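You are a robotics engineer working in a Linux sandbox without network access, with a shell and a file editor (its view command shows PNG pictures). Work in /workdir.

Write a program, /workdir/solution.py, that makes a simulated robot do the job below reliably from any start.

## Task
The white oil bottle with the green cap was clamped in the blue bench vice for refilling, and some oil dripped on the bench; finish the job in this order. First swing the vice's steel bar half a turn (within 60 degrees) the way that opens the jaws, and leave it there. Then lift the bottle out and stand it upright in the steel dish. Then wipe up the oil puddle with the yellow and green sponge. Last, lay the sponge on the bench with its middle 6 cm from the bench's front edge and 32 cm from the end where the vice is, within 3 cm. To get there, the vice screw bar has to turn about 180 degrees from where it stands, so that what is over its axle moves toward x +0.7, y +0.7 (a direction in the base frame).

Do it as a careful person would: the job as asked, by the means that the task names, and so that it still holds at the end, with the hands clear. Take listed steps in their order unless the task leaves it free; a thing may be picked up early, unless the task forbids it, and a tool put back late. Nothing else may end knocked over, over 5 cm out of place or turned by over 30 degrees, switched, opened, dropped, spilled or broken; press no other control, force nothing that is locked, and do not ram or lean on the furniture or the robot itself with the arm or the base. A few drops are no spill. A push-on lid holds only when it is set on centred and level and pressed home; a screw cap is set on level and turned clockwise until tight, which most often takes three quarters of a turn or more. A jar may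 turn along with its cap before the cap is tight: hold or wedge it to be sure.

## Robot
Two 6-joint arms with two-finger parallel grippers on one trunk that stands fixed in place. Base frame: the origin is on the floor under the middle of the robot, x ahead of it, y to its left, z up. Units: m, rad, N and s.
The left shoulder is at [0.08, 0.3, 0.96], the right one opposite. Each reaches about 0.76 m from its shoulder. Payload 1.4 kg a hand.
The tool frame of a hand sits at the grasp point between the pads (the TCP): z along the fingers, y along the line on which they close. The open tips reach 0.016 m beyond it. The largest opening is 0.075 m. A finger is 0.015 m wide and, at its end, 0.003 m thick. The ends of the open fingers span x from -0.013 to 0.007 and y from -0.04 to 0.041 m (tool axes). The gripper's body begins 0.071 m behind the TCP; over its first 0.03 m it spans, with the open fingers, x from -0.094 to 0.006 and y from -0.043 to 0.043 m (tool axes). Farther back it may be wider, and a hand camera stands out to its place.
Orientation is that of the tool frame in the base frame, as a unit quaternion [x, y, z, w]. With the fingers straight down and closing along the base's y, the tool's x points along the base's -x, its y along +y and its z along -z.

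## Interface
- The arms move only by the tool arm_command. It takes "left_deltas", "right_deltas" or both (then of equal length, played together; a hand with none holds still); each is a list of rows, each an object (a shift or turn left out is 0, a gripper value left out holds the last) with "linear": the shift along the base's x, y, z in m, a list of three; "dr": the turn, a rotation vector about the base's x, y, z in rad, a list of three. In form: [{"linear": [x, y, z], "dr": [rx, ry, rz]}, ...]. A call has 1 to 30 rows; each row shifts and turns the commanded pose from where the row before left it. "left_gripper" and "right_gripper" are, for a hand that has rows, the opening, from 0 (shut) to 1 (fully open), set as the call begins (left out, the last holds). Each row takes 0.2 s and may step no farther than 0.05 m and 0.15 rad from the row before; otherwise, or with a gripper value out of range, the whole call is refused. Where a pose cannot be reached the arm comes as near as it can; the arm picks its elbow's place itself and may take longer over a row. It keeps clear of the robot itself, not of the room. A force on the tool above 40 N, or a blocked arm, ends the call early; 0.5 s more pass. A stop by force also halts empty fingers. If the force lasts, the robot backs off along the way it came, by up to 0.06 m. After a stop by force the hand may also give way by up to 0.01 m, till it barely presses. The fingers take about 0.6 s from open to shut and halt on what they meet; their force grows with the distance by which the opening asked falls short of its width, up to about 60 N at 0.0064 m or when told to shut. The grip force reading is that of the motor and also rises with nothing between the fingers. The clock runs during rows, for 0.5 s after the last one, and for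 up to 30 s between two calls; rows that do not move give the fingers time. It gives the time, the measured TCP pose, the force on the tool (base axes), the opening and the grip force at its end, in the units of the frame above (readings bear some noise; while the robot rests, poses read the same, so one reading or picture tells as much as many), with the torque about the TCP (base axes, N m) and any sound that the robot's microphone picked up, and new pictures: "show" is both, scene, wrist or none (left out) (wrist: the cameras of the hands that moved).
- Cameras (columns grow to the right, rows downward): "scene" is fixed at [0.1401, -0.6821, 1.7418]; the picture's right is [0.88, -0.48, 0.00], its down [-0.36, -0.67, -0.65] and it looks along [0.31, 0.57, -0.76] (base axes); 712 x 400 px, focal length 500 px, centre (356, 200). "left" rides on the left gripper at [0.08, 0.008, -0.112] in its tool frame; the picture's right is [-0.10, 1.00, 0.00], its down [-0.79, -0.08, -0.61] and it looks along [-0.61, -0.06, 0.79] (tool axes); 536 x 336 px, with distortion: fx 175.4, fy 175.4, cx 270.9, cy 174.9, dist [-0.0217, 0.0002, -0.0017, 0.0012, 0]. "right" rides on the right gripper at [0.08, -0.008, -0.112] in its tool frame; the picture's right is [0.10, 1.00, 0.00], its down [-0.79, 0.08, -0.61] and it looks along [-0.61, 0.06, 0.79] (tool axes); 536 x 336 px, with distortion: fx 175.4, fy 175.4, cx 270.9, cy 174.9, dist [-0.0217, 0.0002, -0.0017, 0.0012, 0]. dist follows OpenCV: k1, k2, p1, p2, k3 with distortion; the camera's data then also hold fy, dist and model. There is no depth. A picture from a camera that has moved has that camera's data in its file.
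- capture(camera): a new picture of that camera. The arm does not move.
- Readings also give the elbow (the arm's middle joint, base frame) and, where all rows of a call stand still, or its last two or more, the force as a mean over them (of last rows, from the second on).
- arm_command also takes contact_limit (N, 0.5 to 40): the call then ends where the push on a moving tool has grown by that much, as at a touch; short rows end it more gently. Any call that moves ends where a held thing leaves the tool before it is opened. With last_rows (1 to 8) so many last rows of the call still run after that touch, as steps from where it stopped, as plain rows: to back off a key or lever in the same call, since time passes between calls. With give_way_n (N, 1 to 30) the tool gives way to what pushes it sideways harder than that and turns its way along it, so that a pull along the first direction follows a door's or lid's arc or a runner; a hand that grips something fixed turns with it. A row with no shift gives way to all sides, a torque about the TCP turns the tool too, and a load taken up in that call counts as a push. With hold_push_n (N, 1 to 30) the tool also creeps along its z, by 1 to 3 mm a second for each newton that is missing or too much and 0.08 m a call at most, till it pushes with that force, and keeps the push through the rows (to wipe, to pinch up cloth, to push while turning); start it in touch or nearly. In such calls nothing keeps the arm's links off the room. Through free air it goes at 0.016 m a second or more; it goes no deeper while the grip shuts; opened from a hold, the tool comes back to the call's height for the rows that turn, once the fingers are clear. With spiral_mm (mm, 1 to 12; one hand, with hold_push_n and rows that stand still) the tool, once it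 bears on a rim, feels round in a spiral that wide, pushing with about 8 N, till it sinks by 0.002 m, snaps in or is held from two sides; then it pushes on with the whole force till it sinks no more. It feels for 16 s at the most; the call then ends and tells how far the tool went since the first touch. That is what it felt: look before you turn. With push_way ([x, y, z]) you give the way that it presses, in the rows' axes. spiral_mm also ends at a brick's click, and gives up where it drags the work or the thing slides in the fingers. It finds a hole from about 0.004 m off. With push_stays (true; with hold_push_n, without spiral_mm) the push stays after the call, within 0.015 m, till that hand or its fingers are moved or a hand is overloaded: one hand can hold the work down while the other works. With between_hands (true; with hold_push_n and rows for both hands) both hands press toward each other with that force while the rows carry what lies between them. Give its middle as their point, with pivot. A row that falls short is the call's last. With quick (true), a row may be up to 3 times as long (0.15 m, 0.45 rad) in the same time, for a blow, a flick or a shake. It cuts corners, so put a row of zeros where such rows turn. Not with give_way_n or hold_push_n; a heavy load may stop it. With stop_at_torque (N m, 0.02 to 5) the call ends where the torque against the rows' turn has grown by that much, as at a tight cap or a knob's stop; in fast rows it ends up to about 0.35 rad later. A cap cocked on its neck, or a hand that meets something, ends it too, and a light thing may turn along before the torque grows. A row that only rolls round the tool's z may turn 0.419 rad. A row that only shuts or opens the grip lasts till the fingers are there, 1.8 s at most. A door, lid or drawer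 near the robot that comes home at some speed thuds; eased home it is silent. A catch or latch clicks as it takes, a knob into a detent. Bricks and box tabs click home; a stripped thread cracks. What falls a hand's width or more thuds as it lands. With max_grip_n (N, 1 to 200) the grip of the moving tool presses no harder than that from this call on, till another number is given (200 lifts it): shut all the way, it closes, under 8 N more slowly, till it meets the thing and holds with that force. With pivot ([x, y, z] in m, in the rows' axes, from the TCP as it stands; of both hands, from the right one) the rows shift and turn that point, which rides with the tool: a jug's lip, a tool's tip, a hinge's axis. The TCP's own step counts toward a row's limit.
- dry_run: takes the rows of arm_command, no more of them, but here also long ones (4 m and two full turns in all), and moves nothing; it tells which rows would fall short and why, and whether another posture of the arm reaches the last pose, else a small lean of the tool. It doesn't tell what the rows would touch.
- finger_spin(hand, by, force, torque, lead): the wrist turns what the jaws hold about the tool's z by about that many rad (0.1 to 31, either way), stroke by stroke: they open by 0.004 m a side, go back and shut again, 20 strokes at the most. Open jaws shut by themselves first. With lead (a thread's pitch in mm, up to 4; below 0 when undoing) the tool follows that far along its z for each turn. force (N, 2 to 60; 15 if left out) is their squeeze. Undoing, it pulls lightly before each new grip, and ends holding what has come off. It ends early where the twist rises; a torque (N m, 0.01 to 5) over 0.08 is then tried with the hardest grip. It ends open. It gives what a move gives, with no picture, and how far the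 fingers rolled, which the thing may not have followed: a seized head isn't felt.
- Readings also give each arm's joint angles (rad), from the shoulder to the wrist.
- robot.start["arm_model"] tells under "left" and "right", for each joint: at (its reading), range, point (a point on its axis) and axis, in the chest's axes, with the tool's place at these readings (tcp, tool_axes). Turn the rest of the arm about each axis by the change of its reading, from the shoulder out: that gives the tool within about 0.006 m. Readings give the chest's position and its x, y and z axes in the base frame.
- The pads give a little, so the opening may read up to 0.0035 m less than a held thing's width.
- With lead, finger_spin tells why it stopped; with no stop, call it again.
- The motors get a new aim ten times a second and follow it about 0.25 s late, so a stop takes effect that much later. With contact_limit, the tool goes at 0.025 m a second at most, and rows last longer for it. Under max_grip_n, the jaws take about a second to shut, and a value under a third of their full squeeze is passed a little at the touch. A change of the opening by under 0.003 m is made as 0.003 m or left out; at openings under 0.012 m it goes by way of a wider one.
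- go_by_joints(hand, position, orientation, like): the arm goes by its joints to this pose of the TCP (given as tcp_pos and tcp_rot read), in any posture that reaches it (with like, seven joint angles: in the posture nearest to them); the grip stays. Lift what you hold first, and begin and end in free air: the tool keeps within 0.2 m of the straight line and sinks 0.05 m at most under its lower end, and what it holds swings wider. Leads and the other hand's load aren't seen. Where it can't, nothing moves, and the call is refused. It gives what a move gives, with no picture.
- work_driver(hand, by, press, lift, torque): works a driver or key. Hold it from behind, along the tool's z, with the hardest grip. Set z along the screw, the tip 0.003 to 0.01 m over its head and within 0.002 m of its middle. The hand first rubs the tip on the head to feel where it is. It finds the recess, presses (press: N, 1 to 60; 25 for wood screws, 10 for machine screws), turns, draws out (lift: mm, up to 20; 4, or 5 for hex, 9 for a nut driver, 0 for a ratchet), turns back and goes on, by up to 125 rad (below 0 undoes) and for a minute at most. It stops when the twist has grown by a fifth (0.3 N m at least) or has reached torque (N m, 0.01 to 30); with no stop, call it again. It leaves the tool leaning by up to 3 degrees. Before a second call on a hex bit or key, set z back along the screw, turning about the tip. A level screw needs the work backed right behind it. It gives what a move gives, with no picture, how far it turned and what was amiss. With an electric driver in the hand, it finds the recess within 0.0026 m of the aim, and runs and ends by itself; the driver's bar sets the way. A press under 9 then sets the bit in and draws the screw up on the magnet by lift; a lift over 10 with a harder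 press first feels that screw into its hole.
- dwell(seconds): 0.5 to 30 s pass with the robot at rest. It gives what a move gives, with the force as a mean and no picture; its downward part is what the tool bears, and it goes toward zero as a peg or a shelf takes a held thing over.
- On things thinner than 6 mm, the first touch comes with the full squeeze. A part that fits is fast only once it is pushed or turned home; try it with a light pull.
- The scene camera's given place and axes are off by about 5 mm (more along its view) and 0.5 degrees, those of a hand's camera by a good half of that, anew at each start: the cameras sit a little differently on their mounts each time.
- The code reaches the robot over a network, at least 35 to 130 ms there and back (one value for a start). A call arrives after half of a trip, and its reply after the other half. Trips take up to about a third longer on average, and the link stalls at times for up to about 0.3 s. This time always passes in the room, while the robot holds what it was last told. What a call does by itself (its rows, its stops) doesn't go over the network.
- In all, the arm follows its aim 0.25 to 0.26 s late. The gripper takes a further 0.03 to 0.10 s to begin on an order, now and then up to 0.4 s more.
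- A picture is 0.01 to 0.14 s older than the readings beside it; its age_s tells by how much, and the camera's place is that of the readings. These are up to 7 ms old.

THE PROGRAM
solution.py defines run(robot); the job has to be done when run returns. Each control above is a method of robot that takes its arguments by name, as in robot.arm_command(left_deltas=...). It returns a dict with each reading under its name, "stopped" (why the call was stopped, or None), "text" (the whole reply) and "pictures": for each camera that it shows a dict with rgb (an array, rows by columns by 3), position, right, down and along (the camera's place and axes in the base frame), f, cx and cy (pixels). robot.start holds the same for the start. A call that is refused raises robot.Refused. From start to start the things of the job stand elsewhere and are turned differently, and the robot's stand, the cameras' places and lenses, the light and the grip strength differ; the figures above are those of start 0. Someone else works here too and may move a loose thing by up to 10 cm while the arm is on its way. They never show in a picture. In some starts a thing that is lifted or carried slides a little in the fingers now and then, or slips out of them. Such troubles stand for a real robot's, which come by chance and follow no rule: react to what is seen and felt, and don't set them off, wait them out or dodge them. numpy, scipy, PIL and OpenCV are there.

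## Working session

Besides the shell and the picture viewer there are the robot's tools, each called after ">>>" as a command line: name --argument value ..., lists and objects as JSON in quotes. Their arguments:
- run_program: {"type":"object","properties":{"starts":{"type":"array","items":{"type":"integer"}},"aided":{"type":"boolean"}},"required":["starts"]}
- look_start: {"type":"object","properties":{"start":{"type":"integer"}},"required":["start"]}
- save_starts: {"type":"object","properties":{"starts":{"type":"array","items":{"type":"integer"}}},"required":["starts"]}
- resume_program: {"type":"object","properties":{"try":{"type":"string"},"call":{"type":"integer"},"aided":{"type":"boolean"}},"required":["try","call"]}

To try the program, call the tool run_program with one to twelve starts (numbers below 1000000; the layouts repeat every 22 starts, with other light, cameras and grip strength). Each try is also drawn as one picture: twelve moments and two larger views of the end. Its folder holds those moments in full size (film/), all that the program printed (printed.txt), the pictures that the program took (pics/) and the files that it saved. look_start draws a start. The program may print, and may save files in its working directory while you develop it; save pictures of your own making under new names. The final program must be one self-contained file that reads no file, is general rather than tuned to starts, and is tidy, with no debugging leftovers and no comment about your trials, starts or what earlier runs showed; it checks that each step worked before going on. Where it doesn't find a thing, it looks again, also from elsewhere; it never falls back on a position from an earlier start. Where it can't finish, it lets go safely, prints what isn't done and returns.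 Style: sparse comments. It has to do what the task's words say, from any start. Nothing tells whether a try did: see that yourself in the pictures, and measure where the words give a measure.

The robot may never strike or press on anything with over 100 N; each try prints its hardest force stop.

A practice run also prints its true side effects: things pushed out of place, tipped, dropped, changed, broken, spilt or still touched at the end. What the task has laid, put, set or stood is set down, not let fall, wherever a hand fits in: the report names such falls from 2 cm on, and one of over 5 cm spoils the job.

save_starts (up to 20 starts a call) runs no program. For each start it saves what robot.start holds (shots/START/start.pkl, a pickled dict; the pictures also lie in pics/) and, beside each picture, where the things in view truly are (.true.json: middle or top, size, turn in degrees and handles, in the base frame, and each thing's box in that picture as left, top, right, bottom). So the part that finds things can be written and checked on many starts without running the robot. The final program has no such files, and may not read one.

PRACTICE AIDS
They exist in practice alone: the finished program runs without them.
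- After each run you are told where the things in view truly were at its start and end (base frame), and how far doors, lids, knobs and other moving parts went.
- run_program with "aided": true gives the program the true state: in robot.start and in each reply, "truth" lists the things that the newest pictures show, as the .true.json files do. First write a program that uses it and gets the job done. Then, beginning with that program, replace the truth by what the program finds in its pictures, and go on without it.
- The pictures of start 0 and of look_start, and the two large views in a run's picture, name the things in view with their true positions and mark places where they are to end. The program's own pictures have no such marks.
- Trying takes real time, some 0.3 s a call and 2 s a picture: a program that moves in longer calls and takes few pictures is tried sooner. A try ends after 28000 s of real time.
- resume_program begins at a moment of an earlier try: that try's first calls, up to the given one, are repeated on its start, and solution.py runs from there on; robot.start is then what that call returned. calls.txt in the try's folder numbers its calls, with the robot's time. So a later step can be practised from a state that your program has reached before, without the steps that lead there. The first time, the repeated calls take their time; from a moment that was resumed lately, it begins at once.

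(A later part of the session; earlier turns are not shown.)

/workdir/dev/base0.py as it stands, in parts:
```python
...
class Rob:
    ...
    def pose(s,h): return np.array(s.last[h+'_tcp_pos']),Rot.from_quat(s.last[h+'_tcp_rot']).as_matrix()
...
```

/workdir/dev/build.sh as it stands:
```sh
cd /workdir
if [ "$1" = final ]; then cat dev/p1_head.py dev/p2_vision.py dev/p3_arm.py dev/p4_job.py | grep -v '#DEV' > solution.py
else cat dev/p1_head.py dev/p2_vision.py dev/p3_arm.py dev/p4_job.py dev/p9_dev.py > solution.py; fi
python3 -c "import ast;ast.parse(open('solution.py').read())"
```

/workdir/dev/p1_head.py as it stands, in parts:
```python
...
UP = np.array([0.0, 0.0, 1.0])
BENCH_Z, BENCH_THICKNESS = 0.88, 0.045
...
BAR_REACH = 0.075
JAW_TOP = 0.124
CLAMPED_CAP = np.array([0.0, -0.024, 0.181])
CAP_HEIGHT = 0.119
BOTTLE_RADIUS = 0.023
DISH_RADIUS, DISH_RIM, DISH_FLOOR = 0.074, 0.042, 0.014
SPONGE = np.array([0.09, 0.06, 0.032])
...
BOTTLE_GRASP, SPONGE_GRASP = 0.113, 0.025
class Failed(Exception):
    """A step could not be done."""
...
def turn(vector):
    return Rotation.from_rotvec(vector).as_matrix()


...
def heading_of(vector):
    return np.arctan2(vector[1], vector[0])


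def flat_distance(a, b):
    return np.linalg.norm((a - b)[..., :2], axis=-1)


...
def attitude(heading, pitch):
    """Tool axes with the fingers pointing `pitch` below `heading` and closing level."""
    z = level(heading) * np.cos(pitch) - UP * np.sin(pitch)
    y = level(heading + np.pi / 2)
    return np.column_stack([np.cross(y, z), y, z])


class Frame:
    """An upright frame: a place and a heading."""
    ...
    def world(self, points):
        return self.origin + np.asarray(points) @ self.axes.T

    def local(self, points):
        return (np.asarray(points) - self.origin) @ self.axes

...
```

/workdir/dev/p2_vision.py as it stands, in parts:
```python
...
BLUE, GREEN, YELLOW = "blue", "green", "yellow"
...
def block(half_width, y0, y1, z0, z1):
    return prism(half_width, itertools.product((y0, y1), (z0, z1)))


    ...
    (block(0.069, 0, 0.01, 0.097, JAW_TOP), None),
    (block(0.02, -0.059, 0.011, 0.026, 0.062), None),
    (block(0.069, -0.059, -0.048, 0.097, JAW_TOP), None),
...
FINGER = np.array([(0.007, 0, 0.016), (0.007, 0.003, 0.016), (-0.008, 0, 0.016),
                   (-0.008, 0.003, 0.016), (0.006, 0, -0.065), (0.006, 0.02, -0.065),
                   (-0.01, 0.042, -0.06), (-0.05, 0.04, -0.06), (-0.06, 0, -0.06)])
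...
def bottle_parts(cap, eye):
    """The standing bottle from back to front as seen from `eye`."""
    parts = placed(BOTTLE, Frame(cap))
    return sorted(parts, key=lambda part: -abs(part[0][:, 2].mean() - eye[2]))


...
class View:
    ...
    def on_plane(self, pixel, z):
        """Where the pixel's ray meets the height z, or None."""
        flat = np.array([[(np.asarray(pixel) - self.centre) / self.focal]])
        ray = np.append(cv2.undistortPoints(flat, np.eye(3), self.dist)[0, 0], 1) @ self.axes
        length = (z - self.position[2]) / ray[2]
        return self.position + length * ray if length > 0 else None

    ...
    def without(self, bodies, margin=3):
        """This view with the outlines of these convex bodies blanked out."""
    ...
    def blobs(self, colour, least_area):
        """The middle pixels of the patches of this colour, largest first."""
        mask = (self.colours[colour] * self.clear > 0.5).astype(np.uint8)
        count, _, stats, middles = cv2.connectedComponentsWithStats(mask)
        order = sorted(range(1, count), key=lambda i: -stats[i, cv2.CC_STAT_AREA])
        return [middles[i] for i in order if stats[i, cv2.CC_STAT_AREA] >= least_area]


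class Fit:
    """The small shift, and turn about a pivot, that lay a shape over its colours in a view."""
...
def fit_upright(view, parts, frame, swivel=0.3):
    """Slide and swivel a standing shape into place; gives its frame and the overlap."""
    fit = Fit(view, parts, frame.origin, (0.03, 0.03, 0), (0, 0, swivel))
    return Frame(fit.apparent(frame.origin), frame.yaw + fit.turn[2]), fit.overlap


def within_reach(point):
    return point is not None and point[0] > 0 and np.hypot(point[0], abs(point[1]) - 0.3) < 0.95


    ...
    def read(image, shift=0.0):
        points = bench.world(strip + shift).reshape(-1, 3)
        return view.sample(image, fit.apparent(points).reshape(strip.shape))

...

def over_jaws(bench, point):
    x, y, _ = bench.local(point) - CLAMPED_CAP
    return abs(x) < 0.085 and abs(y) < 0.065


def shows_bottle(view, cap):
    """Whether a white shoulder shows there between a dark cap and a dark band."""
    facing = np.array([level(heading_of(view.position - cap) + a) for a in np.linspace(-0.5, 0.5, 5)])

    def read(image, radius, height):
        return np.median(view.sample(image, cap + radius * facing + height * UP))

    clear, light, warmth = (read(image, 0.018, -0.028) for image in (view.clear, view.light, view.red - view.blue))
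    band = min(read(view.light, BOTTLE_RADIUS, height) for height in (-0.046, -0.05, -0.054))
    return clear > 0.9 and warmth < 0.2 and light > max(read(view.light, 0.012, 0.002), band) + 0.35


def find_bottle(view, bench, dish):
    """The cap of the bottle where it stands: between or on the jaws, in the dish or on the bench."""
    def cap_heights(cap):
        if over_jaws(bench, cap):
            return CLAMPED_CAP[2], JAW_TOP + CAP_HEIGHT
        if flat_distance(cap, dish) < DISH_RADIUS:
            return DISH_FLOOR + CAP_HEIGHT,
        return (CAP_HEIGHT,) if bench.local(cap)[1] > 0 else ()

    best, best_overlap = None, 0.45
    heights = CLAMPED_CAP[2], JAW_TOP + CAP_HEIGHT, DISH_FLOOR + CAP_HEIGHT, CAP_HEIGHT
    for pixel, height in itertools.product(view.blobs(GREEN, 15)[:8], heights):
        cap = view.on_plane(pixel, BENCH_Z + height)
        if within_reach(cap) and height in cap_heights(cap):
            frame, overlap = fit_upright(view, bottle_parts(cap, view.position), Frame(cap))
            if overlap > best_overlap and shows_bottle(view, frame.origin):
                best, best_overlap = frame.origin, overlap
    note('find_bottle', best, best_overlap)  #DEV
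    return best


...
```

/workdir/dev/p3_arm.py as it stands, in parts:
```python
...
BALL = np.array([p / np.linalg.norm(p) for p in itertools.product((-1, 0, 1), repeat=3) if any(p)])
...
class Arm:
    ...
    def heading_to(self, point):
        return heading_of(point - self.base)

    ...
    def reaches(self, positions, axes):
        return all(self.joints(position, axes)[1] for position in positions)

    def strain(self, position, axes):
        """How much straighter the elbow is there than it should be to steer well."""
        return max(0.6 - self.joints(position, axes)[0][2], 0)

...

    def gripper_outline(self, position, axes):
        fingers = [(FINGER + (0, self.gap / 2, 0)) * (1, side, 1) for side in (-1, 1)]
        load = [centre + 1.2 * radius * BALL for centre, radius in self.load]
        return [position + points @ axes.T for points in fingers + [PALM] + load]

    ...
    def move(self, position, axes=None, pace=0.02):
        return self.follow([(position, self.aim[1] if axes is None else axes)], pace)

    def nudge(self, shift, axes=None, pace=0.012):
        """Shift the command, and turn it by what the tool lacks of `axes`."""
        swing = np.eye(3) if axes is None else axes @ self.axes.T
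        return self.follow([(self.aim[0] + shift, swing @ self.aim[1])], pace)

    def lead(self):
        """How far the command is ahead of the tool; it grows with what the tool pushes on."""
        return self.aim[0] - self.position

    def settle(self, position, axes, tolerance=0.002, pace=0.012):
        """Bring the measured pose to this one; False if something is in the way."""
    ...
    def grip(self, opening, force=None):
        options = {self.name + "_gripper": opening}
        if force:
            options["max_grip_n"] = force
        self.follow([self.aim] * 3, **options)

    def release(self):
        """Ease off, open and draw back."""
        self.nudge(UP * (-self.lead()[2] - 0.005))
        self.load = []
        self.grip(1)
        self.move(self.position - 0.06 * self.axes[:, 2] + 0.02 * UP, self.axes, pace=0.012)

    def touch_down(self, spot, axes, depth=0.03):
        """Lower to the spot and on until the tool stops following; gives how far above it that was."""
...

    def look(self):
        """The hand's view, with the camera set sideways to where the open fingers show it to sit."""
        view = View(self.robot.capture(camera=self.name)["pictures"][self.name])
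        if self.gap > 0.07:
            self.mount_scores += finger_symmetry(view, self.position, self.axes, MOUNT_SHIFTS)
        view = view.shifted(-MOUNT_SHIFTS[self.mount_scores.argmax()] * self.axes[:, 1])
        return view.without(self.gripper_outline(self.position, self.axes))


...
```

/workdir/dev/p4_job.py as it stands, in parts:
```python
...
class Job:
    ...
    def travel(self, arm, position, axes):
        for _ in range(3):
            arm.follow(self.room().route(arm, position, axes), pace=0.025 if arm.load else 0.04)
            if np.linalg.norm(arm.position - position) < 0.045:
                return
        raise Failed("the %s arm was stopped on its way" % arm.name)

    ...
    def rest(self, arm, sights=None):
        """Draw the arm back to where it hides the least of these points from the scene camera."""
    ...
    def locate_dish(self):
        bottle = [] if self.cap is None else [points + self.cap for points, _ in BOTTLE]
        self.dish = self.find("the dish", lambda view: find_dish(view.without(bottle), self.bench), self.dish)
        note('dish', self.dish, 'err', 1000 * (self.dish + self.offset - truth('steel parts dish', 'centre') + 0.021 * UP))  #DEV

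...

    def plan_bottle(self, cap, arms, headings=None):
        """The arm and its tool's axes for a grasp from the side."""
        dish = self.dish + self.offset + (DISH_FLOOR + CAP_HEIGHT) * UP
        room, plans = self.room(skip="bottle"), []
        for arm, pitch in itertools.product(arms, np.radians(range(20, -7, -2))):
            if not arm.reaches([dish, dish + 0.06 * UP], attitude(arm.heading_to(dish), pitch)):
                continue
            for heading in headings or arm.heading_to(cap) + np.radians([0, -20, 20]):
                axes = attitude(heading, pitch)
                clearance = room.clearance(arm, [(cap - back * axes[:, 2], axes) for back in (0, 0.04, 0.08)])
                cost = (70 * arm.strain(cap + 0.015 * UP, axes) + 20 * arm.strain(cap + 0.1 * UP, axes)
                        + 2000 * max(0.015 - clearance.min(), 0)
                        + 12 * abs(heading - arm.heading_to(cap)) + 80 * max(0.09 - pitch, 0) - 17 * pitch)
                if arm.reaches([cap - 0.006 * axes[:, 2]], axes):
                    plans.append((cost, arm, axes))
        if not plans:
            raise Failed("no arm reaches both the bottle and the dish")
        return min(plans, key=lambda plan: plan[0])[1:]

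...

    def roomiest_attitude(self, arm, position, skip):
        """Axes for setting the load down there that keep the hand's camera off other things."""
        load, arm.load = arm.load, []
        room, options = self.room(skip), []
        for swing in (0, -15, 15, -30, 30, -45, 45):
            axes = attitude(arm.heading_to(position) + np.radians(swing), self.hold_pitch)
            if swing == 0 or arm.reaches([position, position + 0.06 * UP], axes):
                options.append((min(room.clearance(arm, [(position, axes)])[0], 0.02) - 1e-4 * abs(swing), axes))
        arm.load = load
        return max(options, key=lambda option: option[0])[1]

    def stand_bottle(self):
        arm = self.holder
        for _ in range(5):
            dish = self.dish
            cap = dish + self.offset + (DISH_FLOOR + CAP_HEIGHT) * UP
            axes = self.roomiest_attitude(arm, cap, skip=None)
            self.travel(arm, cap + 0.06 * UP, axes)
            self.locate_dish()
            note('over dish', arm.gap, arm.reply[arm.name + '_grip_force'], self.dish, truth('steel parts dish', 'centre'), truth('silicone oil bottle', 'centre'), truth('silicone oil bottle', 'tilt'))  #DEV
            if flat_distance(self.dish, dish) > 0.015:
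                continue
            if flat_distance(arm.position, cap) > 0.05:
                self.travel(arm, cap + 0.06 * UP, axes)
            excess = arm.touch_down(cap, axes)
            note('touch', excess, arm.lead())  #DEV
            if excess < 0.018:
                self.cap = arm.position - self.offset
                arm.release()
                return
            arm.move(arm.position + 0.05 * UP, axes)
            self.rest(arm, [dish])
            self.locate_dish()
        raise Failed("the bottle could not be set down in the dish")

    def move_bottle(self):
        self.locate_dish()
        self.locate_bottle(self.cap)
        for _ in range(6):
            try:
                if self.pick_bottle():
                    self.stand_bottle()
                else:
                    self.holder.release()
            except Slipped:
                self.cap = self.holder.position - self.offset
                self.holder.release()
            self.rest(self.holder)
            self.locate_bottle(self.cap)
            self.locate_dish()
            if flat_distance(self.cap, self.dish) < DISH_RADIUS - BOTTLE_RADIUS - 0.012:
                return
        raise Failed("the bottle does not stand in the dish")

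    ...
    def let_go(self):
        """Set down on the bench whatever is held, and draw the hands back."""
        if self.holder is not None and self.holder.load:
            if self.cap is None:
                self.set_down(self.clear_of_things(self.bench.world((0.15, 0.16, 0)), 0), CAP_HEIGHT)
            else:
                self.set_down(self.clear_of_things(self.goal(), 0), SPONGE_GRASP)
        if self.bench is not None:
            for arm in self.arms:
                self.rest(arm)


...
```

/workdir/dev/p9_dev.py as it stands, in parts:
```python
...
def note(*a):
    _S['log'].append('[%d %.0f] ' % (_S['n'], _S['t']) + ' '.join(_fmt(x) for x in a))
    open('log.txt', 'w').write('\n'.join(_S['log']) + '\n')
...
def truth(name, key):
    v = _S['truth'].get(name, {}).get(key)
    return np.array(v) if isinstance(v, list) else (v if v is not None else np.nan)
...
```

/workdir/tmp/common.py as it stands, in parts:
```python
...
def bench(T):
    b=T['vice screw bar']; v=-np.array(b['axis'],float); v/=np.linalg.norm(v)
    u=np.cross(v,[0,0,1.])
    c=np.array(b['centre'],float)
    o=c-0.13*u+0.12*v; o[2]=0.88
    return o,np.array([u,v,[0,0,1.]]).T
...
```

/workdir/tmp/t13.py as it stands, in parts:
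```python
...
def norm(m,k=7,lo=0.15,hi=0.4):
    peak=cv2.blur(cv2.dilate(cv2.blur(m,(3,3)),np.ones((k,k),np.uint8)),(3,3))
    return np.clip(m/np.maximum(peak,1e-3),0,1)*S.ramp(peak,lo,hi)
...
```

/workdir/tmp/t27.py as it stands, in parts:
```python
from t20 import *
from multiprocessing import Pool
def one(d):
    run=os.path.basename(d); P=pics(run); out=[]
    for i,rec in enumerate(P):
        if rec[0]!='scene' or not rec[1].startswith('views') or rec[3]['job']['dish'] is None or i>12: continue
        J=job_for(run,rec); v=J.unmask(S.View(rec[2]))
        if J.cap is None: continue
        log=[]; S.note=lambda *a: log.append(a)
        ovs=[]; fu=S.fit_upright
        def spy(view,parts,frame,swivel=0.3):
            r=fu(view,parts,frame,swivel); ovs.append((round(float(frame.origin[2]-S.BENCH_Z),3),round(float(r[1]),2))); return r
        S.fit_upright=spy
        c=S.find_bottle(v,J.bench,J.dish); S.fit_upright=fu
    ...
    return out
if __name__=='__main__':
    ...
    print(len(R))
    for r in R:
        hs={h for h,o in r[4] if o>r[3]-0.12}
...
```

```bash
cd /workdir; python3 - <<'EOF'
p='dev/p2_vision.py'; s=open(p).read()
a=s.index('def over_jaws'); b=s.index('def shows_bottle')
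s=s[:a]+s[b:]
a=s.index('def find_bottle'); b=s.index("    note('find_bottle'")
s=s[:a]+'''def footing(bench, dish, point):
    """How high the bottle's foot is when it stands there: in the vice, on a jaw, in the dish or on the bench."""
    x, y, _ = bench.local(point) - CLAMPED_CAP
    if abs(x) < 0.04 and abs(y) < 0.02:
        return SLOT_FLOOR
    if abs(x) < 0.08 and abs(y) < 0.065:
        return JAW_TOP
    if flat_distance(point, dish) < DISH_RADIUS:
        return DISH_FLOOR
    return 0 if bench.local(point)[1] > 0 else None


def find_bottle(view, bench, dish):
    """The cap of the standing bottle."""
    best, best_overlap = None, 0.45
    for pixel, foot in itertools.product(view.blobs(GREEN, 15)[:8], (SLOT_FLOOR, DISH_FLOOR, 0, JAW_TOP)):
        cap = view.on_plane(pixel, BENCH_Z + foot + CAP_HEIGHT)
        if within_reach(cap) and footing(bench, dish, cap) == foot:
            frame, overlap = fit_upright(view, bottle_parts(cap, view.position), Frame(cap))
            if overlap > best_overlap and shows_bottle(view, frame.origin):
                best, best_overlap = frame.origin, overlap + 0.1
'''+s[b:]
open(p,'w').write(s)

p='dev/p1_head.py'; s=open(p).read()
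s=s.replace('''JAW_TOP = 0.124
CLAMPED_CAP = np.array([0.0, -0.024, 0.181])
CAP_HEIGHT = 0.119
BOTTLE_RADIUS = 0.023
''','''SLOT_FLOOR, JAW_TOP = 0.062, 0.124
BOTTLE_RADIUS, CAP_HEIGHT = 0.023, 0.119
CLAMPED_CAP = np.array([0.0, -0.024, SLOT_FLOOR + CAP_HEIGHT])
''').replace("block(0.02, -0.059, 0.011, 0.026, 0.062)","block(0.02, -0.059, 0.011, 0.026, SLOT_FLOOR)")
open(p,'w').write(s)

p='dev/p3_arm.py'; s=open(p).read()
s=s.replace('''    def gripper_outline(self, position, axes):
        fingers = [(FINGER + (0, self.gap / 2, 0)) * (1, side, 1) for side in (-1, 1)]
        load = [centre + 1.2 * radius * BALL for centre, radius in self.load]
''','''    def gripper_outline(self, position, axes, with_load=True):
        fingers = [(FINGER + (0, self.gap / 2, 0)) * (1, side, 1) for side in (-1, 1)]
        load = [centre + 1.2 * radius * BALL for centre, radius in self.load if with_load]
''')
s=s.replace("    def look(self):","    def look(self, at_load=False):")
s=s.replace("return view.without(self.gripper_outline(self.position, self.axes))","return view.without(self.gripper_outline(self.position, self.axes, not at_load))")
open(p,'w').write(s)

p='dev/p4_job.py'; s=open(p).read()
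a=s.index('    def plan_bottle'); b=s.index('    def roomiest_attitude')
s=s[:a]+'''    def plan_bottle(self, grasp, arms, headings=None):
        """The arm and its tool's axes for a grasp from the side."""
        dish = self.dish + self.offset + (DISH_FLOOR + BOTTLE_GRASP) * UP
        room, plans = self.room(skip="bottle"), []
        for arm, pitch in itertools.product(arms, np.radians(range(20, -7, -2))):
            if not arm.reaches([dish, dish + 0.06 * UP], attitude(arm.heading_to(dish), pitch)):
                continue
            for heading in headings or arm.heading_to(grasp) + np.radians([0, -20, 20]):
                axes = attitude(heading, pitch)
                clearance = room.clearance(arm, [(grasp - back * axes[:, 2], axes) for back in (0, 0.04, 0.08)])
                cost = (70 * arm.strain(grasp + 0.015 * UP, axes) + 20 * arm.strain(grasp + 0.1 * UP, axes)
                        + 2000 * max(0.015 - clearance.min(), 0)
                        + 12 * abs(heading - arm.heading_to(grasp)) + 80 * max(0.09 - pitch, 0) - 17 * pitch)
                if arm.reaches([grasp - 0.006 * axes[:, 2]], axes):
                    plans.append((cost, arm, axes))
        if not plans:
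            raise Failed("no arm reaches both the bottle and the dish")
        return min(plans, key=lambda plan: plan[0])[1:]

    def see_cap(self, arm, cap, doubt, lean=np.eye(3)):
        """Where the hand's camera shows the cap, which should be within `doubt` of there."""
        view, best, best_overlap = arm.look(at_load=True), None, 0.6
        for guess in cap + np.outer((0, -0.6 * doubt, 0.6 * doubt), UP):
            parts = [(guess + (points - guess) @ lean.T, colour)
                     for points, colour in bottle_parts(guess, view.position)]
            fit = Fit(view, parts, arm.position, [0.015] * 3, (0.03, 0.03, 0.005), 0.7 * doubt)
            if fit.overlap > best_overlap and np.linalg.norm(guess + fit.shift - cap) < 1.4 * doubt:
                best, best_overlap = guess + fit.shift, fit.overlap + 0.03
                note('cap fit', 1000 * (best - cap), np.degrees(arm.axes.T @ fit.turn), fit.overlap, fit.seen, 'err', 1000 * (best - truth('lid', 'centre')))  #DEV
        return best

    def slide(self):
        """How far the held bottle has slid down in the fingers."""
        arm = self.holder
        lean = arm.axes @ attitude(heading_of(arm.axes[:, 2]), self.hold_pitch).T
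        unslid = arm.position + (CAP_HEIGHT - BOTTLE_GRASP) * lean[:, 2]
        cap = self.see_cap(arm, unslid, 0.02, lean)
        note('slide', cap is not None and 1000 * (unslid - cap) @ lean[:, 2], 'true', 1000 * (unslid - truth('lid', 'centre')))  #DEV
        return 0 if cap is None else max((unslid - cap) @ lean[:, 2], 0)

    def lift_bottle(self, grasp, axes, shelter):
        """Lift its foot straight up by `shelter` and more, leaning it along the jaws if the reach demands.

        If it sticks, or slides in the fingers before it is out, it is put back."""
        arm, slid = self.holder, 0
        hinge = self.bench.axes[:, 1] * np.sign(self.bench.axes[:, 0] @ (arm.base - grasp))
        for share in (0.25, 0.5, 0.75, 1, 1, 1):
            rise = share * (shelter + 0.03) + slid
            leans = [turn(hinge * angle) for angle in np.linspace(0, 2.4 * rise, 10)]
            poses = [(grasp + (rise - BOTTLE_GRASP) * UP + BOTTLE_GRASP * lean[:, 2], lean @ axes) for lean in leans]
            target, leaned = min(poses, key=lambda pose: max(arm.strain(pose[0] + 0.02 * UP, pose[1]), 0.1))
            if not arm.nudge(target - arm.position, leaned, pace=0.007) or np.linalg.norm(arm.lead()) > 0.04:
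                break
            note('lift', 1000 * (arm.position - grasp), 'lead', 1000 * arm.lead(), arm.reply[arm.name + '_joint angles'][3], arm.gap, arm.reply[arm.name + '_grip_force'], truth('silicone oil bottle', 'centre'), truth('silicone oil bottle', 'tilt'), 'pitch', np.degrees(-np.arcsin(arm.axes[2, 2])))  #DEV
            slid = self.slide()
            clearance = arm.position[2] - slid - grasp[2] - shelter
            if clearance > 0.02:
                return True
            if slid > 0.007 and clearance < -0.005:
                break
        arm.touch_down(grasp + slid * UP, axes, depth=0.012)
        return False

    def pick_bottle(self):
        """Take the bottle low on its cap and lift it clear; False if that did not work."""
        below = (CAP_HEIGHT - BOTTLE_GRASP) * UP
        foot = self.cap[2] - CAP_HEIGHT - BENCH_Z
        shelter = JAW_TOP - foot if foot > DISH_RIM else DISH_RIM
        cap = self.cap + self.offset + 0.008 * UP
        arm, axes = self.plan_bottle(cap - below, self.arms)
        self.holder = arm
        over_jaws = (0.04 + 0.1 * axes[2, 2]) * UP
        self.travel(arm, cap - 0.08 * axes[:, 2] + over_jaws, axes)
        arm.grip(1)
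        for doubt, back, above in ((0.04, 0.05, over_jaws), (0.015, 0.025, -below)):
            cap = self.see_cap(arm, cap, doubt)
            if cap is None:
                return False
            _, axes = self.plan_bottle(cap - below, [arm], [heading_of(axes[:, 2])])
            note('bottle plan', arm.name, np.degrees(-np.arcsin(axes[2, 2])), np.degrees(heading_of(axes[:, 2]) - arm.heading_to(cap)), 'strain', arm.strain(cap - below, axes), 'clear', self.room(skip="bottle").clearance(arm, [(cap - below - b * axes[:, 2], axes) for b in (0, 0.025)]))  #DEV
            if not arm.settle(cap - back * axes[:, 2] + above, axes, 0.005):
                return False
        if not arm.settle(cap - below, axes):
            return False
        arm.grip(0, force=35)
        note('gripped', arm.gap, arm.reply[arm.name + '_grip_force'], 1000 * (arm.position - cap))  #DEV
        if not 0.018 < arm.gap < 0.03:
            return False
        self.offset, self.hold_pitch = cap - self.cap, -np.arcsin(axes[2, 2])
        arm.load = [(arm.axes.T @ (-depth * UP), 0.026) for depth in (0.04, 0.065, 0.092)]
        if not self.lift_bottle(cap - below, axes, shelter):
            return False
        self.cap = None
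        return True

'''+s[b:]
a=s.index('    def stand_bottle'); b=s.index('    def move_bottle')
s=s[:a]+'''    def stand_bottle(self):
        arm = self.holder
        for _ in range(5):
            dish = self.dish
            place = dish + self.offset + (DISH_FLOOR + BOTTLE_GRASP) * UP
            axes = self.roomiest_attitude(arm, place)
            self.travel(arm, place + 0.06 * UP, axes)
            self.locate_dish()
            note('over dish', arm.gap, arm.reply[arm.name + '_grip_force'], self.dish, truth('steel parts dish', 'centre'), truth('silicone oil bottle', 'centre'), truth('silicone oil bottle', 'tilt'))  #DEV
            if flat_distance(self.dish, dish) > 0.015:
                continue
            if flat_distance(arm.position, place) > 0.05:
                self.travel(arm, place + 0.06 * UP, axes)
            excess = arm.touch_down(place + self.slide() * UP, axes)
            note('touch', excess, arm.lead())  #DEV
            if excess < 0.018:
                self.cap = dish + (DISH_FLOOR + CAP_HEIGHT) * UP
                arm.release()
                return
            arm.move(arm.position + 0.05 * UP, axes)
            self.rest(arm, [dish])
            self.locate_dish()
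        raise Failed("the bottle could not be set down in the dish")

'''+s[b:]
s=s.replace("def roomiest_attitude(self, arm, position, skip):","def roomiest_attitude(self, arm, position):").replace("room, options = self.room(skip), []","room, options = self.room(), []")
s=s.replace("self.bench.world((0.15, 0.16, 0)), 0), CAP_HEIGHT)","self.bench.world((0.15, 0.16, 0)), 0), BOTTLE_GRASP)")
open(p,'w').write(s)
EOF
sh dev/build.sh; cd tmp; python3 t27.py | cut -c1-200 | awk '!/0.181\]\), /' | head
```

```text
242
('028_start1036', 8, array([ 0.035, -0.069,  0.243]), 0.82, [(0.243, 0.72)])
('028_start1036', 9, array([ 0.036, -0.069,  0.243]), 0.82, [(0.243, 0.72)])
('028_start1036', 11, None, 0.45, [])
```

>>> run_program --starts '[1036,11,53]' --aided true

```text
start 1036: the program ran to its end; ended at 208 s after 166 calls; force stops 0; side effects: none; picture: runs/029_start1036/film.png
truly, at the start (base frame, m): vice screw bar middle [0.36, 0.17, 0.926], turned to 2880.0 degrees (shut 0.0, open 200.0); silicone oil bottle middle [0.455, 0.175, 1.004], turned -90.0 degrees; steel parts dish middle [0.67, -0.122, 0.901], turned -177.0 degrees; sponge middle [0.546, -0.263, 0.896]; vice jaw middle [0.435, 0.17, 0.95], slid to 0.048 (shut 0.0, open 0.08); lid middle [0.455, 0.175, 1.061], turned -90.0 degrees; ink pad middle [0.575, -0.5, 0.888], turned -90.0 degrees; battery charger middle [0.74, -0.32, 0.904], turned -90.0 degrees; spare battery pack middle [0.76, -0.32, 0.927], turned -90.0 degrees; rubber stamp middle [0.56, -0.64, 0.919], turned -90.0 degrees; left side bench drawer middle [0.708, -0.127, 0.741], slid to 0.0 (shut 0.0, open 0.385); parts scale tare button middle [0.714, -0.605, 0.899], slid to -0.0 (shut 0.0, open 0.002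); route card middle [0.8, 0.1, 0.881], turned -90.0 degrees
truly, at the end (base frame, m): vice screw bar middle [0.357, 0.17, 0.926], turned to 3053.5 degrees (shut 0.0, open 200.0); silicone oil bottle middle [0.674, -0.123, 0.955], turned -145.0 degrees; steel parts dish middle [0.67, -0.122, 0.901], turned -177.0 degrees; sponge middle [0.54, -0.018, 0.896]; side bench top top [0.788, -0.57, 0.88], turned -90.0 degrees; vice jaw middle [0.432, 0.17, 0.95], slid to 0.0509 (shut 0.0, open 0.08); ink pad middle [0.575, -0.5, 0.888], turned -90.0 degrees; rubber stamp middle [0.56, -0.64, 0.919], turned -90.0 degrees; lid middle [0.674, -0.123, 1.012], turned -145.0 degrees
truly, parts that move: vice screw bar turns from 0 (shut) to 200 (open) degrees: 2880 at the start, 2880 to 3053.5 on the way, 3053.5 at the end; vice jaw slides from 0 (shut) to 80 (open) mm: 48 at the start, 48 to 50.9 on the way, 50.9 at the end; left side bench drawer slides from 0 (shut) to 385 (open) mm: 0 at the start, 0 to 0 on the way, 0 at the end; parts scale tare button slides from 0 (shut) to 2 (open) mm: -0 at the start, -0 to -0 on the way, -0 at the end; top right small parts cabinet drawer slides from 0 (shut) to 125 (open) mm: 0 at the start, 0 to 0 on the way, 0 at the end; second right small parts cabinet drawer slides from 0 (shut) to 125 (open) mm: 0 at the start, 0 to 0 on the way, 0 at the end; third right small parts cabinet drawer slides from 0 (shut) to 125 (open) mm: 0 at the start, 0 to 0 on the way, 0 at the end; top third small parts cabinet drawer slides from 0 (shut) to 125 (open) mm: 0 at the start, 0 to 0 on the way, 0 at the end

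start 11: the program ran to its end; ended at 211 s after 158 calls; force stops 0; side effects: none; picture: runs/029_start11/film.png
truly, at the start (base frame, m): vice screw bar middle [0.657, 0.078, 0.926], turned to 2880.0 degrees (shut 0.0, open 200.0); silicone oil bottle middle [0.729, 0.014, 1.004], turned -135.0 degrees; steel parts dish middle [0.658, -0.332, 0.901], turned -135.0 degrees; sponge middle [0.503, -0.309, 0.896]; side bench top top [0.437, -0.748, 0.88], turned -135.0 degrees; ink pad middle [0.336, -0.548, 0.888], turned -135.0 degrees; rubber stamp middle [0.226, -0.636, 0.919], turned -135.0 degrees; battery charger middle [0.58, -0.537, 0.904], turned -135.0 degrees; spare battery pack middle [0.594, -0.552, 0.927], turned -135.0 degrees; left side bench drawer middle [0.693, -0.379, 0.741], slid to 0.0 (shut 0.0, open 0.385); vice jaw middle [0.71, 0.025, 0.95], slid to 0.048 (shut 0.0, open 0.08); parts scale tare button middle [0.36, -0.721, 0.899], slid to -0.0 (shut 0.0, open 0.002)
truly, at the end (base frame, m): vice screw bar middle [0.656, 0.08, 0.926], turned to 3047.2 degrees (shut 0.0, open 200.0); silicone oil bottle middle [0.656, -0.332, 0.955], turned -134.0 degrees; steel parts dish middle [0.658, -0.332, 0.901], turned -135.0 degrees; sponge middle [0.644, -0.18, 0.896]; side bench top top [0.437, -0.748, 0.88], turned -135.0 degrees; ink pad middle [0.336, -0.548, 0.888], turned -135.0 degrees; lid middle [0.656, -0.332, 1.012], turned -134.0 degrees; rubber stamp middle [0.226, -0.636, 0.919], turned -135.0 degrees; battery charger middle [0.58, -0.537, 0.904], turned -135.0 degrees; spare battery pack middle [0.594, -0.552, 0.927], turned -135.0 degrees; parts scale tare button middle [0.36, -0.721, 0.899],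 slid to -0.0 (shut 0.0, open 0.002); parts scale middle [0.46, -0.742, 0.889], turned -135.0 degrees
truly, parts that move: vice screw bar turns from 0 (shut) to 200 (open) degrees: 2880 at the start, 2880 to 3047.2 on the way, 3047.2 at the end; left side bench drawer slides from 0 (shut) to 385 (open) mm: 0 at the start, 0 to 0 on the way, 0 at the end; vice jaw slides from 0 (shut) to 80 (open) mm: 48 at the start, 48 to 50.8 on the way, 50.8 at the end; parts scale tare button slides from 0 (shut) to 2 (open) mm: -0 at the start, -0 to -0 on the way, -0 at the end; top right small parts cabinet drawer slides from 0 (shut) to 125 (open) mm: 0 at the start, 0 to 0 on the way, 0 at the end; second right small parts cabinet drawer slides from 0 (shut) to 125 (open) mm: 0 at the start, 0 to 0 on the way, 0 at the end; third right small parts cabinet drawer slides from 0 (shut) to 125 (open) mm: 0 at the start, 0 to 0 on the way, 0 at the end; top third small parts cabinet drawer slides from 0 (shut) to 125 (open) mm: 0 at the start, 0 to 0 on the way, 0 at the end

start 53: the program ran to its end; ended at 216 s after 160 calls; force stops 0; side effects: none; picture: runs/029_start53/film.png
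truly, at the start (base frame, m): vice screw bar middle [0.587, 0.078, 0.926], turned to 2880.0 degrees (shut 0.0, open 200.0); silicone oil bottle middle [0.658, 0.014, 1.004], turned -135.0 degrees; steel parts dish middle [0.583, -0.346, 0.901], turned 50.0 degrees; sponge middle [0.468, -0.256, 0.896]; side bench top top [0.366, -0.748, 0.88], turned -135.0 degrees; ink pad middle [0.265, -0.548, 0.888], turned -135.0 degrees; battery charger middle [0.509, -0.537, 0.904], turned -135.0 degrees; spare battery pack middle [0.523, -0.552, 0.927], turned -135.0 degrees; left side bench drawer middle [0.623, -0.379, 0.741], slid to 0.0 (shut 0.0, open 0.385); rubber stamp middle [0.156, -0.636, 0.919], turned -135.0 degrees; vice jaw middle [0.64, 0.025, 0.95], slid to 0.048 (shut 0.0, open 0.08); lid middle [0.658, 0.014, 1.061], turned -135.0 degrees
truly, at the end (base frame, m): vice screw bar middle [0.585, 0.08, 0.926], turned to 3045.7 degrees (shut 0.0, open 200.0); silicone oil bottle middle [0.586, -0.341, 0.955], turned -168.0 degrees; steel parts dish middle [0.583, -0.346, 0.901], turned 50.0 degrees; sponge middle [0.574, -0.191, 0.896]; side bench top top [0.366, -0.748, 0.88], turned -135.0 degrees; lid middle [0.586, -0.341, 1.012], turned -168.0 degrees; ink pad middle [0.265, -0.548, 0.888], turned -135.0 degrees; battery charger middle [0.509, -0.537, 0.904], turned -135.0 degrees; spare battery pack middle [0.523, -0.552, 0.927], turned -135.0 degrees; rubber stamp middle [0.156, -0.636, 0.919], turned -135.0 degrees; parts scale tare button middle [0.289, -0.721, 0.899], slid to -0.0 (shut 0.0, open 0.002); parts scale middle [0.389, -0.742, 0.889], turned -135.0 degrees
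truly, parts that move: vice screw bar turns from 0 (shut) to 200 (open) degrees: 2880 at the start, 2880 to 3045.7 on the way, 3045.7 at the end; left side bench drawer slides from 0 (shut) to 385 (open) mm: 0 at the start, 0 to 0 on the way, 0 at the end; vice jaw slides from 0 (shut) to 80 (open) mm: 48 at the start, 48 to 50.8 on the way, 50.8 at the end; second right small parts cabinet drawer slides from 0 (shut) to 125 (open) mm: 0 at the start, 0 to 0 on the way, 0 at the end; top right small parts cabinet drawer slides from 0 (shut) to 125 (open) mm: 0 at the start, 0 to 0 on the way, 0 at the end; third right small parts cabinet drawer slides from 0 (shut) to 125 (open) mm: 0 at the start, 0 to 0 on the way, 0 at the end; second third small parts cabinet drawer slides from 0 (shut) to 125 (open) mm: 0 at the start, 0 to 0 on the way, 0 at the end; bottom right small parts cabinet drawer slides from 0 (shut) to 125 (open) mm: 0 at the start, 0 to 0 on the way, 0 at the end
```

```bash
cd /workdir && ls && ls runs | tail -12 && grep -h "slide\|lift \[\|bottle plan\|gripped\|touch\|cap fit" runs/029_*/log.txt | cut -c1-220
```

```text
dev
dev_bak_022
pics
runs
shots
solution.py
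start0
tmp
023_start8
028_start1014
028_start1016
028_start1026
028_start1034
028_start1036
028_start1059
028_start1068
028_start1077
029_start1036
029_start11
029_start53
[62 71] cap fit [ 15.4   2.5 -14.7] [-0.8  2.1  2.1] 0.867 1.000 err [11.1 -0.2 -4.2]
[62 71] bottle plan right 14.000 20.950 strain 0 clear [0.026 0.04 ]
[64 73] cap fit [-2.9 -0.9 -0.8] [-0.486  0.694  1.084] 0.876 1.000 err [ 8.2 -1.1 -5.1]
[64 73] bottle plan right 14.000 20.800 strain 0 clear [0.027 0.039]
[69 80] gripped 0.022 30.500 [-0.2  0.6 -6.4]
[70 82] lift [ 0.5 -1.3  7.5] lead [-1.8  3.  11.7] 1.306 0.022 30.600 [0.453 0.172 1.011] 2 pitch 15.764
[71 82] cap fit [2.1 2.4 3.3] [-0.222 -1.393  1.118] 0.895 0.862 err [ 8.9  2.1 -1.3]
[71 82] slide -3.378 true [ 6.8 -0.3 -4.6]
[72 84] lift [ 0.6  0.8 41.8] lead [-2.5  2.2 15.9] 1.183 0.022 30.600 [0.453 0.175 1.045] 1 pitch 14.802
[73 84] cap fit [1.9 2.6 3.6] [-0.185 -1.33   1.23 ] 0.888 0.865 err [ 8.8  1.4 -1.7]
[73 84] slide -3.676 true [ 6.9 -1.2 -5.3]
[74 85] lift [-0.5  0.8 68.2] lead [-2.   1.4 16.7] 1.093 0.022 30.100 [0.452 0.177 1.072] 0 pitch 13.700
[75 85] cap fit [1.9 3.  3.1] [-0.217 -1.068  1.264] 0.883 0.864 err [ 9.6  1.7 -1.8]
[75 85] slide -3.087 true [ 7.7 -1.3 -4.9]
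[76 87] lift [ -2.9  -1.9 102.6] lead [0.9 3.3 6.1] 0.951 0.022 30.500 [0.45  0.174 1.107] 1 pitch 13.056
[77 87] cap fit [2.1 2.5 3.3] [-0.277 -1.601  1.429] 0.894 0.861 err [ 9.4  1.4 -2.2]
[77 87] slide -3.265 true [ 7.2 -1.1 -5.5]
[82 95] cap fit [4.  0.6 3. ] [-0.284 -1.858  0.677] 0.877 0.861 err [11.1 -1.8 -4.9]
[82 95] slide -3.178 true [ 7.1 -2.4 -7.9]
[91 105] touch -0.005 [-0.    -0.001 -0.016]
[125 143] gripped 0.035 9.200
[160 200] touch [ 1.9  1.7 -2. ] [-0.008 -0.004 -0.018]
[56 76] cap fit [ 8.6 -2.7 14.9] [ 0.007 -0.279 -0.314] 0.892 1.000 err [ 9.5  5.8 12.3]
[56 76] bottle plan right -2.000 0.474 strain 0.247 clear [0.005 0.029]
[59 79] cap fit [-0.4 -2.4  0.9] [-0.107  1.171 -0.206] 0.896 1.000 err [ 9.1  3.5 13.3]
[59 79] cap fit [-1.5 -2.2  0.6] [ 0.172  0.268 -0.524] 0.931 1.000 err [ 8.   3.6 13. ]
[59 79] bottle plan right -2.000 0.580 strain 0.204 clear [0.008 0.032]
[67 89] gripped 0.022 31.100 [-0.3 -1.  -5.7]
[68 90] lift [-4.  -2.3  6. ] lead [-3.7 -2.5 29.9] 0.702 0.022 31.000 [0.724 0.013 1.008] 2 pitch -2.361
[69 90] cap fit [10.2  2.  10.4] [ 0.2 -7.2  2.3] 0.879 0.873 err [17.3  8.2 24.4]
[69 90] slide -10.388 true [ 7.   6.2 14. ]
[70 93] lift [-7.2 -9.1 45.9] lead [-5.4 -2.2 29.3] 0.735 0.022 31.000 [0.724 0.012 1.048] 6 pitch -7.570
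[71 93] cap fit [1.8 2.4 4.1] [ 0.021 -1.615  0.02 ] 0.865 0.865 err [ 8.2  6.5 19. ]
[71 93] slide -3.778 true [ 6.4  4.  14.9]
[72 94] lift [-12.4 -12.   69.1] lead [-6.3 -3.3 27.6] 0.789 0.022 30.700 [0.722 0.012 1.072] 10 pitch -11.558
[73 94] cap fit [3.8 2.5 6.1] [-0.1 -2.4  0.9] 0.844 0.874 err [10.6  5.4 21.1]
[73 94] slide -5.259 true [ 6.8  2.9 15. ]
[74 96] lift [-17.6 -16.   89.1] lead [-6.3 -4.8 27.7] 0.813 0.022 30.600 [0.719 0.01  1.091] 13 pitch -13.708
[75 96] cap fit [ 8.8  1.2 10.9] [ 0.2 -6.3  2.9] 0.877 0.872 err [14.3  2.8 26.9]
[75 96] slide -9.181 true [ 5.5  1.7 16. ]
[80 104] cap fit [2.7 1.5 3.7] [-0.034 -1.418  0.89 ] 0.854 0.871 err [13.   6.3 12.7]
[80 104] slide -3.744 true [10.4  4.8  9. ]
[87 113] touch -0.005 [-0.002 -0.001 -0.014]
[120 150] gripped 0.035 9.400
[152 202] touch [1.7 0.8 4.9] [-0.007 -0.001 -0.021]
[55 74] cap fit [ 4.5  2.1 13.6] [-0.1  2.1  0.1] 0.862 1.000 err [ 5.   5.9 12.5]
[55 74] bottle plan right 6.000 0.027 strain 0 clear [0.016 0.04 ]
[57 76] cap fit [-2.5 -0.  -2.6] [-0.148  0.529  0.311] 0.889 1.000 err [2.6 5.9 9.8]
[57 76] bottle plan right 6.000 -0.071 strain 0 clear [0.018 0.042]
[62 84] gripped 0.022 31.000 [-0.3  0.1 -8. ]
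[63 85] lift [-1.7 -0.8  4.1] lead [ 2.8  2.1 10.7] 1.122 0.022 31.000 [0.653 0.013 1.01 ] 3 pitch 8.716
[64 85] cap fit [7.9 6.8 8.5] [ -0.2 -10.1   0.7] 0.860 0.869 err [10.1 14.1 16.4]
[64 85] cap fit [0.8 0.7 4. ] [-0.253 -1.807  0.463] 0.919 0.854 err [ 2.9  8.  11.9]
[64 85] slide -4.006 true [2.1 7.2 7.9]
[65 87] lift [ 1.7  0.1 45.8] lead [ 1.1  2.  10.9] 0.997 0.022 31.300 [0.658 0.017 1.051] 1 pitch 5.880
[66 87] cap fit [-0.2  0.4  3.9] [-0.186 -1.745  0.439] 0.914 0.854 err [ 2.1  5.4 12.5]
[66 87] slide -3.883 true [2.3 5.  8.6]
[67 89] lift [-0.2  0.5 72. ] lead [1.2 1.5 7.9] 0.885 0.022 31.400 [0.657 0.017 1.077] 1 pitch 5.604
[68 89] cap fit [-0.1  0.8  3.8] [-0.  -2.1  0.2] 0.912 0.854 err [ 1.2  7.1 12.6]
[68 89] slide -3.785 true [1.4 6.4 8.8]
[69 91] lift [ 0.5 -1.9 74.9] lead [-3.2 -0.6 24.9] 0.883 0.022 30.700 [0.657 0.017 1.079] 1 pitch 5.187
[70 91] cap fit [-0.5  1.7  4.2] [ 0.2 -2.2  0. ] 0.915 0.855 err [ 1.6  5.6 12.9]
[70 91] slide -4.148 true [2.  3.9 8.7]
[71 92] lift [-3.1 -2.8 88.4] lead [-4.1 -1.7 28.4] 0.895 0.022 31.000 [0.655 0.016 1.093] 3 pitch 3.577
[72 92] cap fit [-0.4  1.   3.9] [ 0.178 -1.61  -0.25 ] 0.911 0.856 err [ 1.9  5.9 14.1]
[72 92] slide -3.928 true [ 2.3  4.9 10.2]
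[77 101] cap fit [-0.1  1.2  3.9] [ 0.382 -1.466 -0.479] 0.883 0.864 err [5.5 1.2 9.9]
[77 101] slide -3.894 true [ 5.7 -0.   6. ]
[85 110] touch -0.005 [-0.003  0.001 -0.014]
[124 154] gripped 0.034 10.100
[154 208] touch [1.2 0.3 7.2] [-0.     0.001 -0.012]
```

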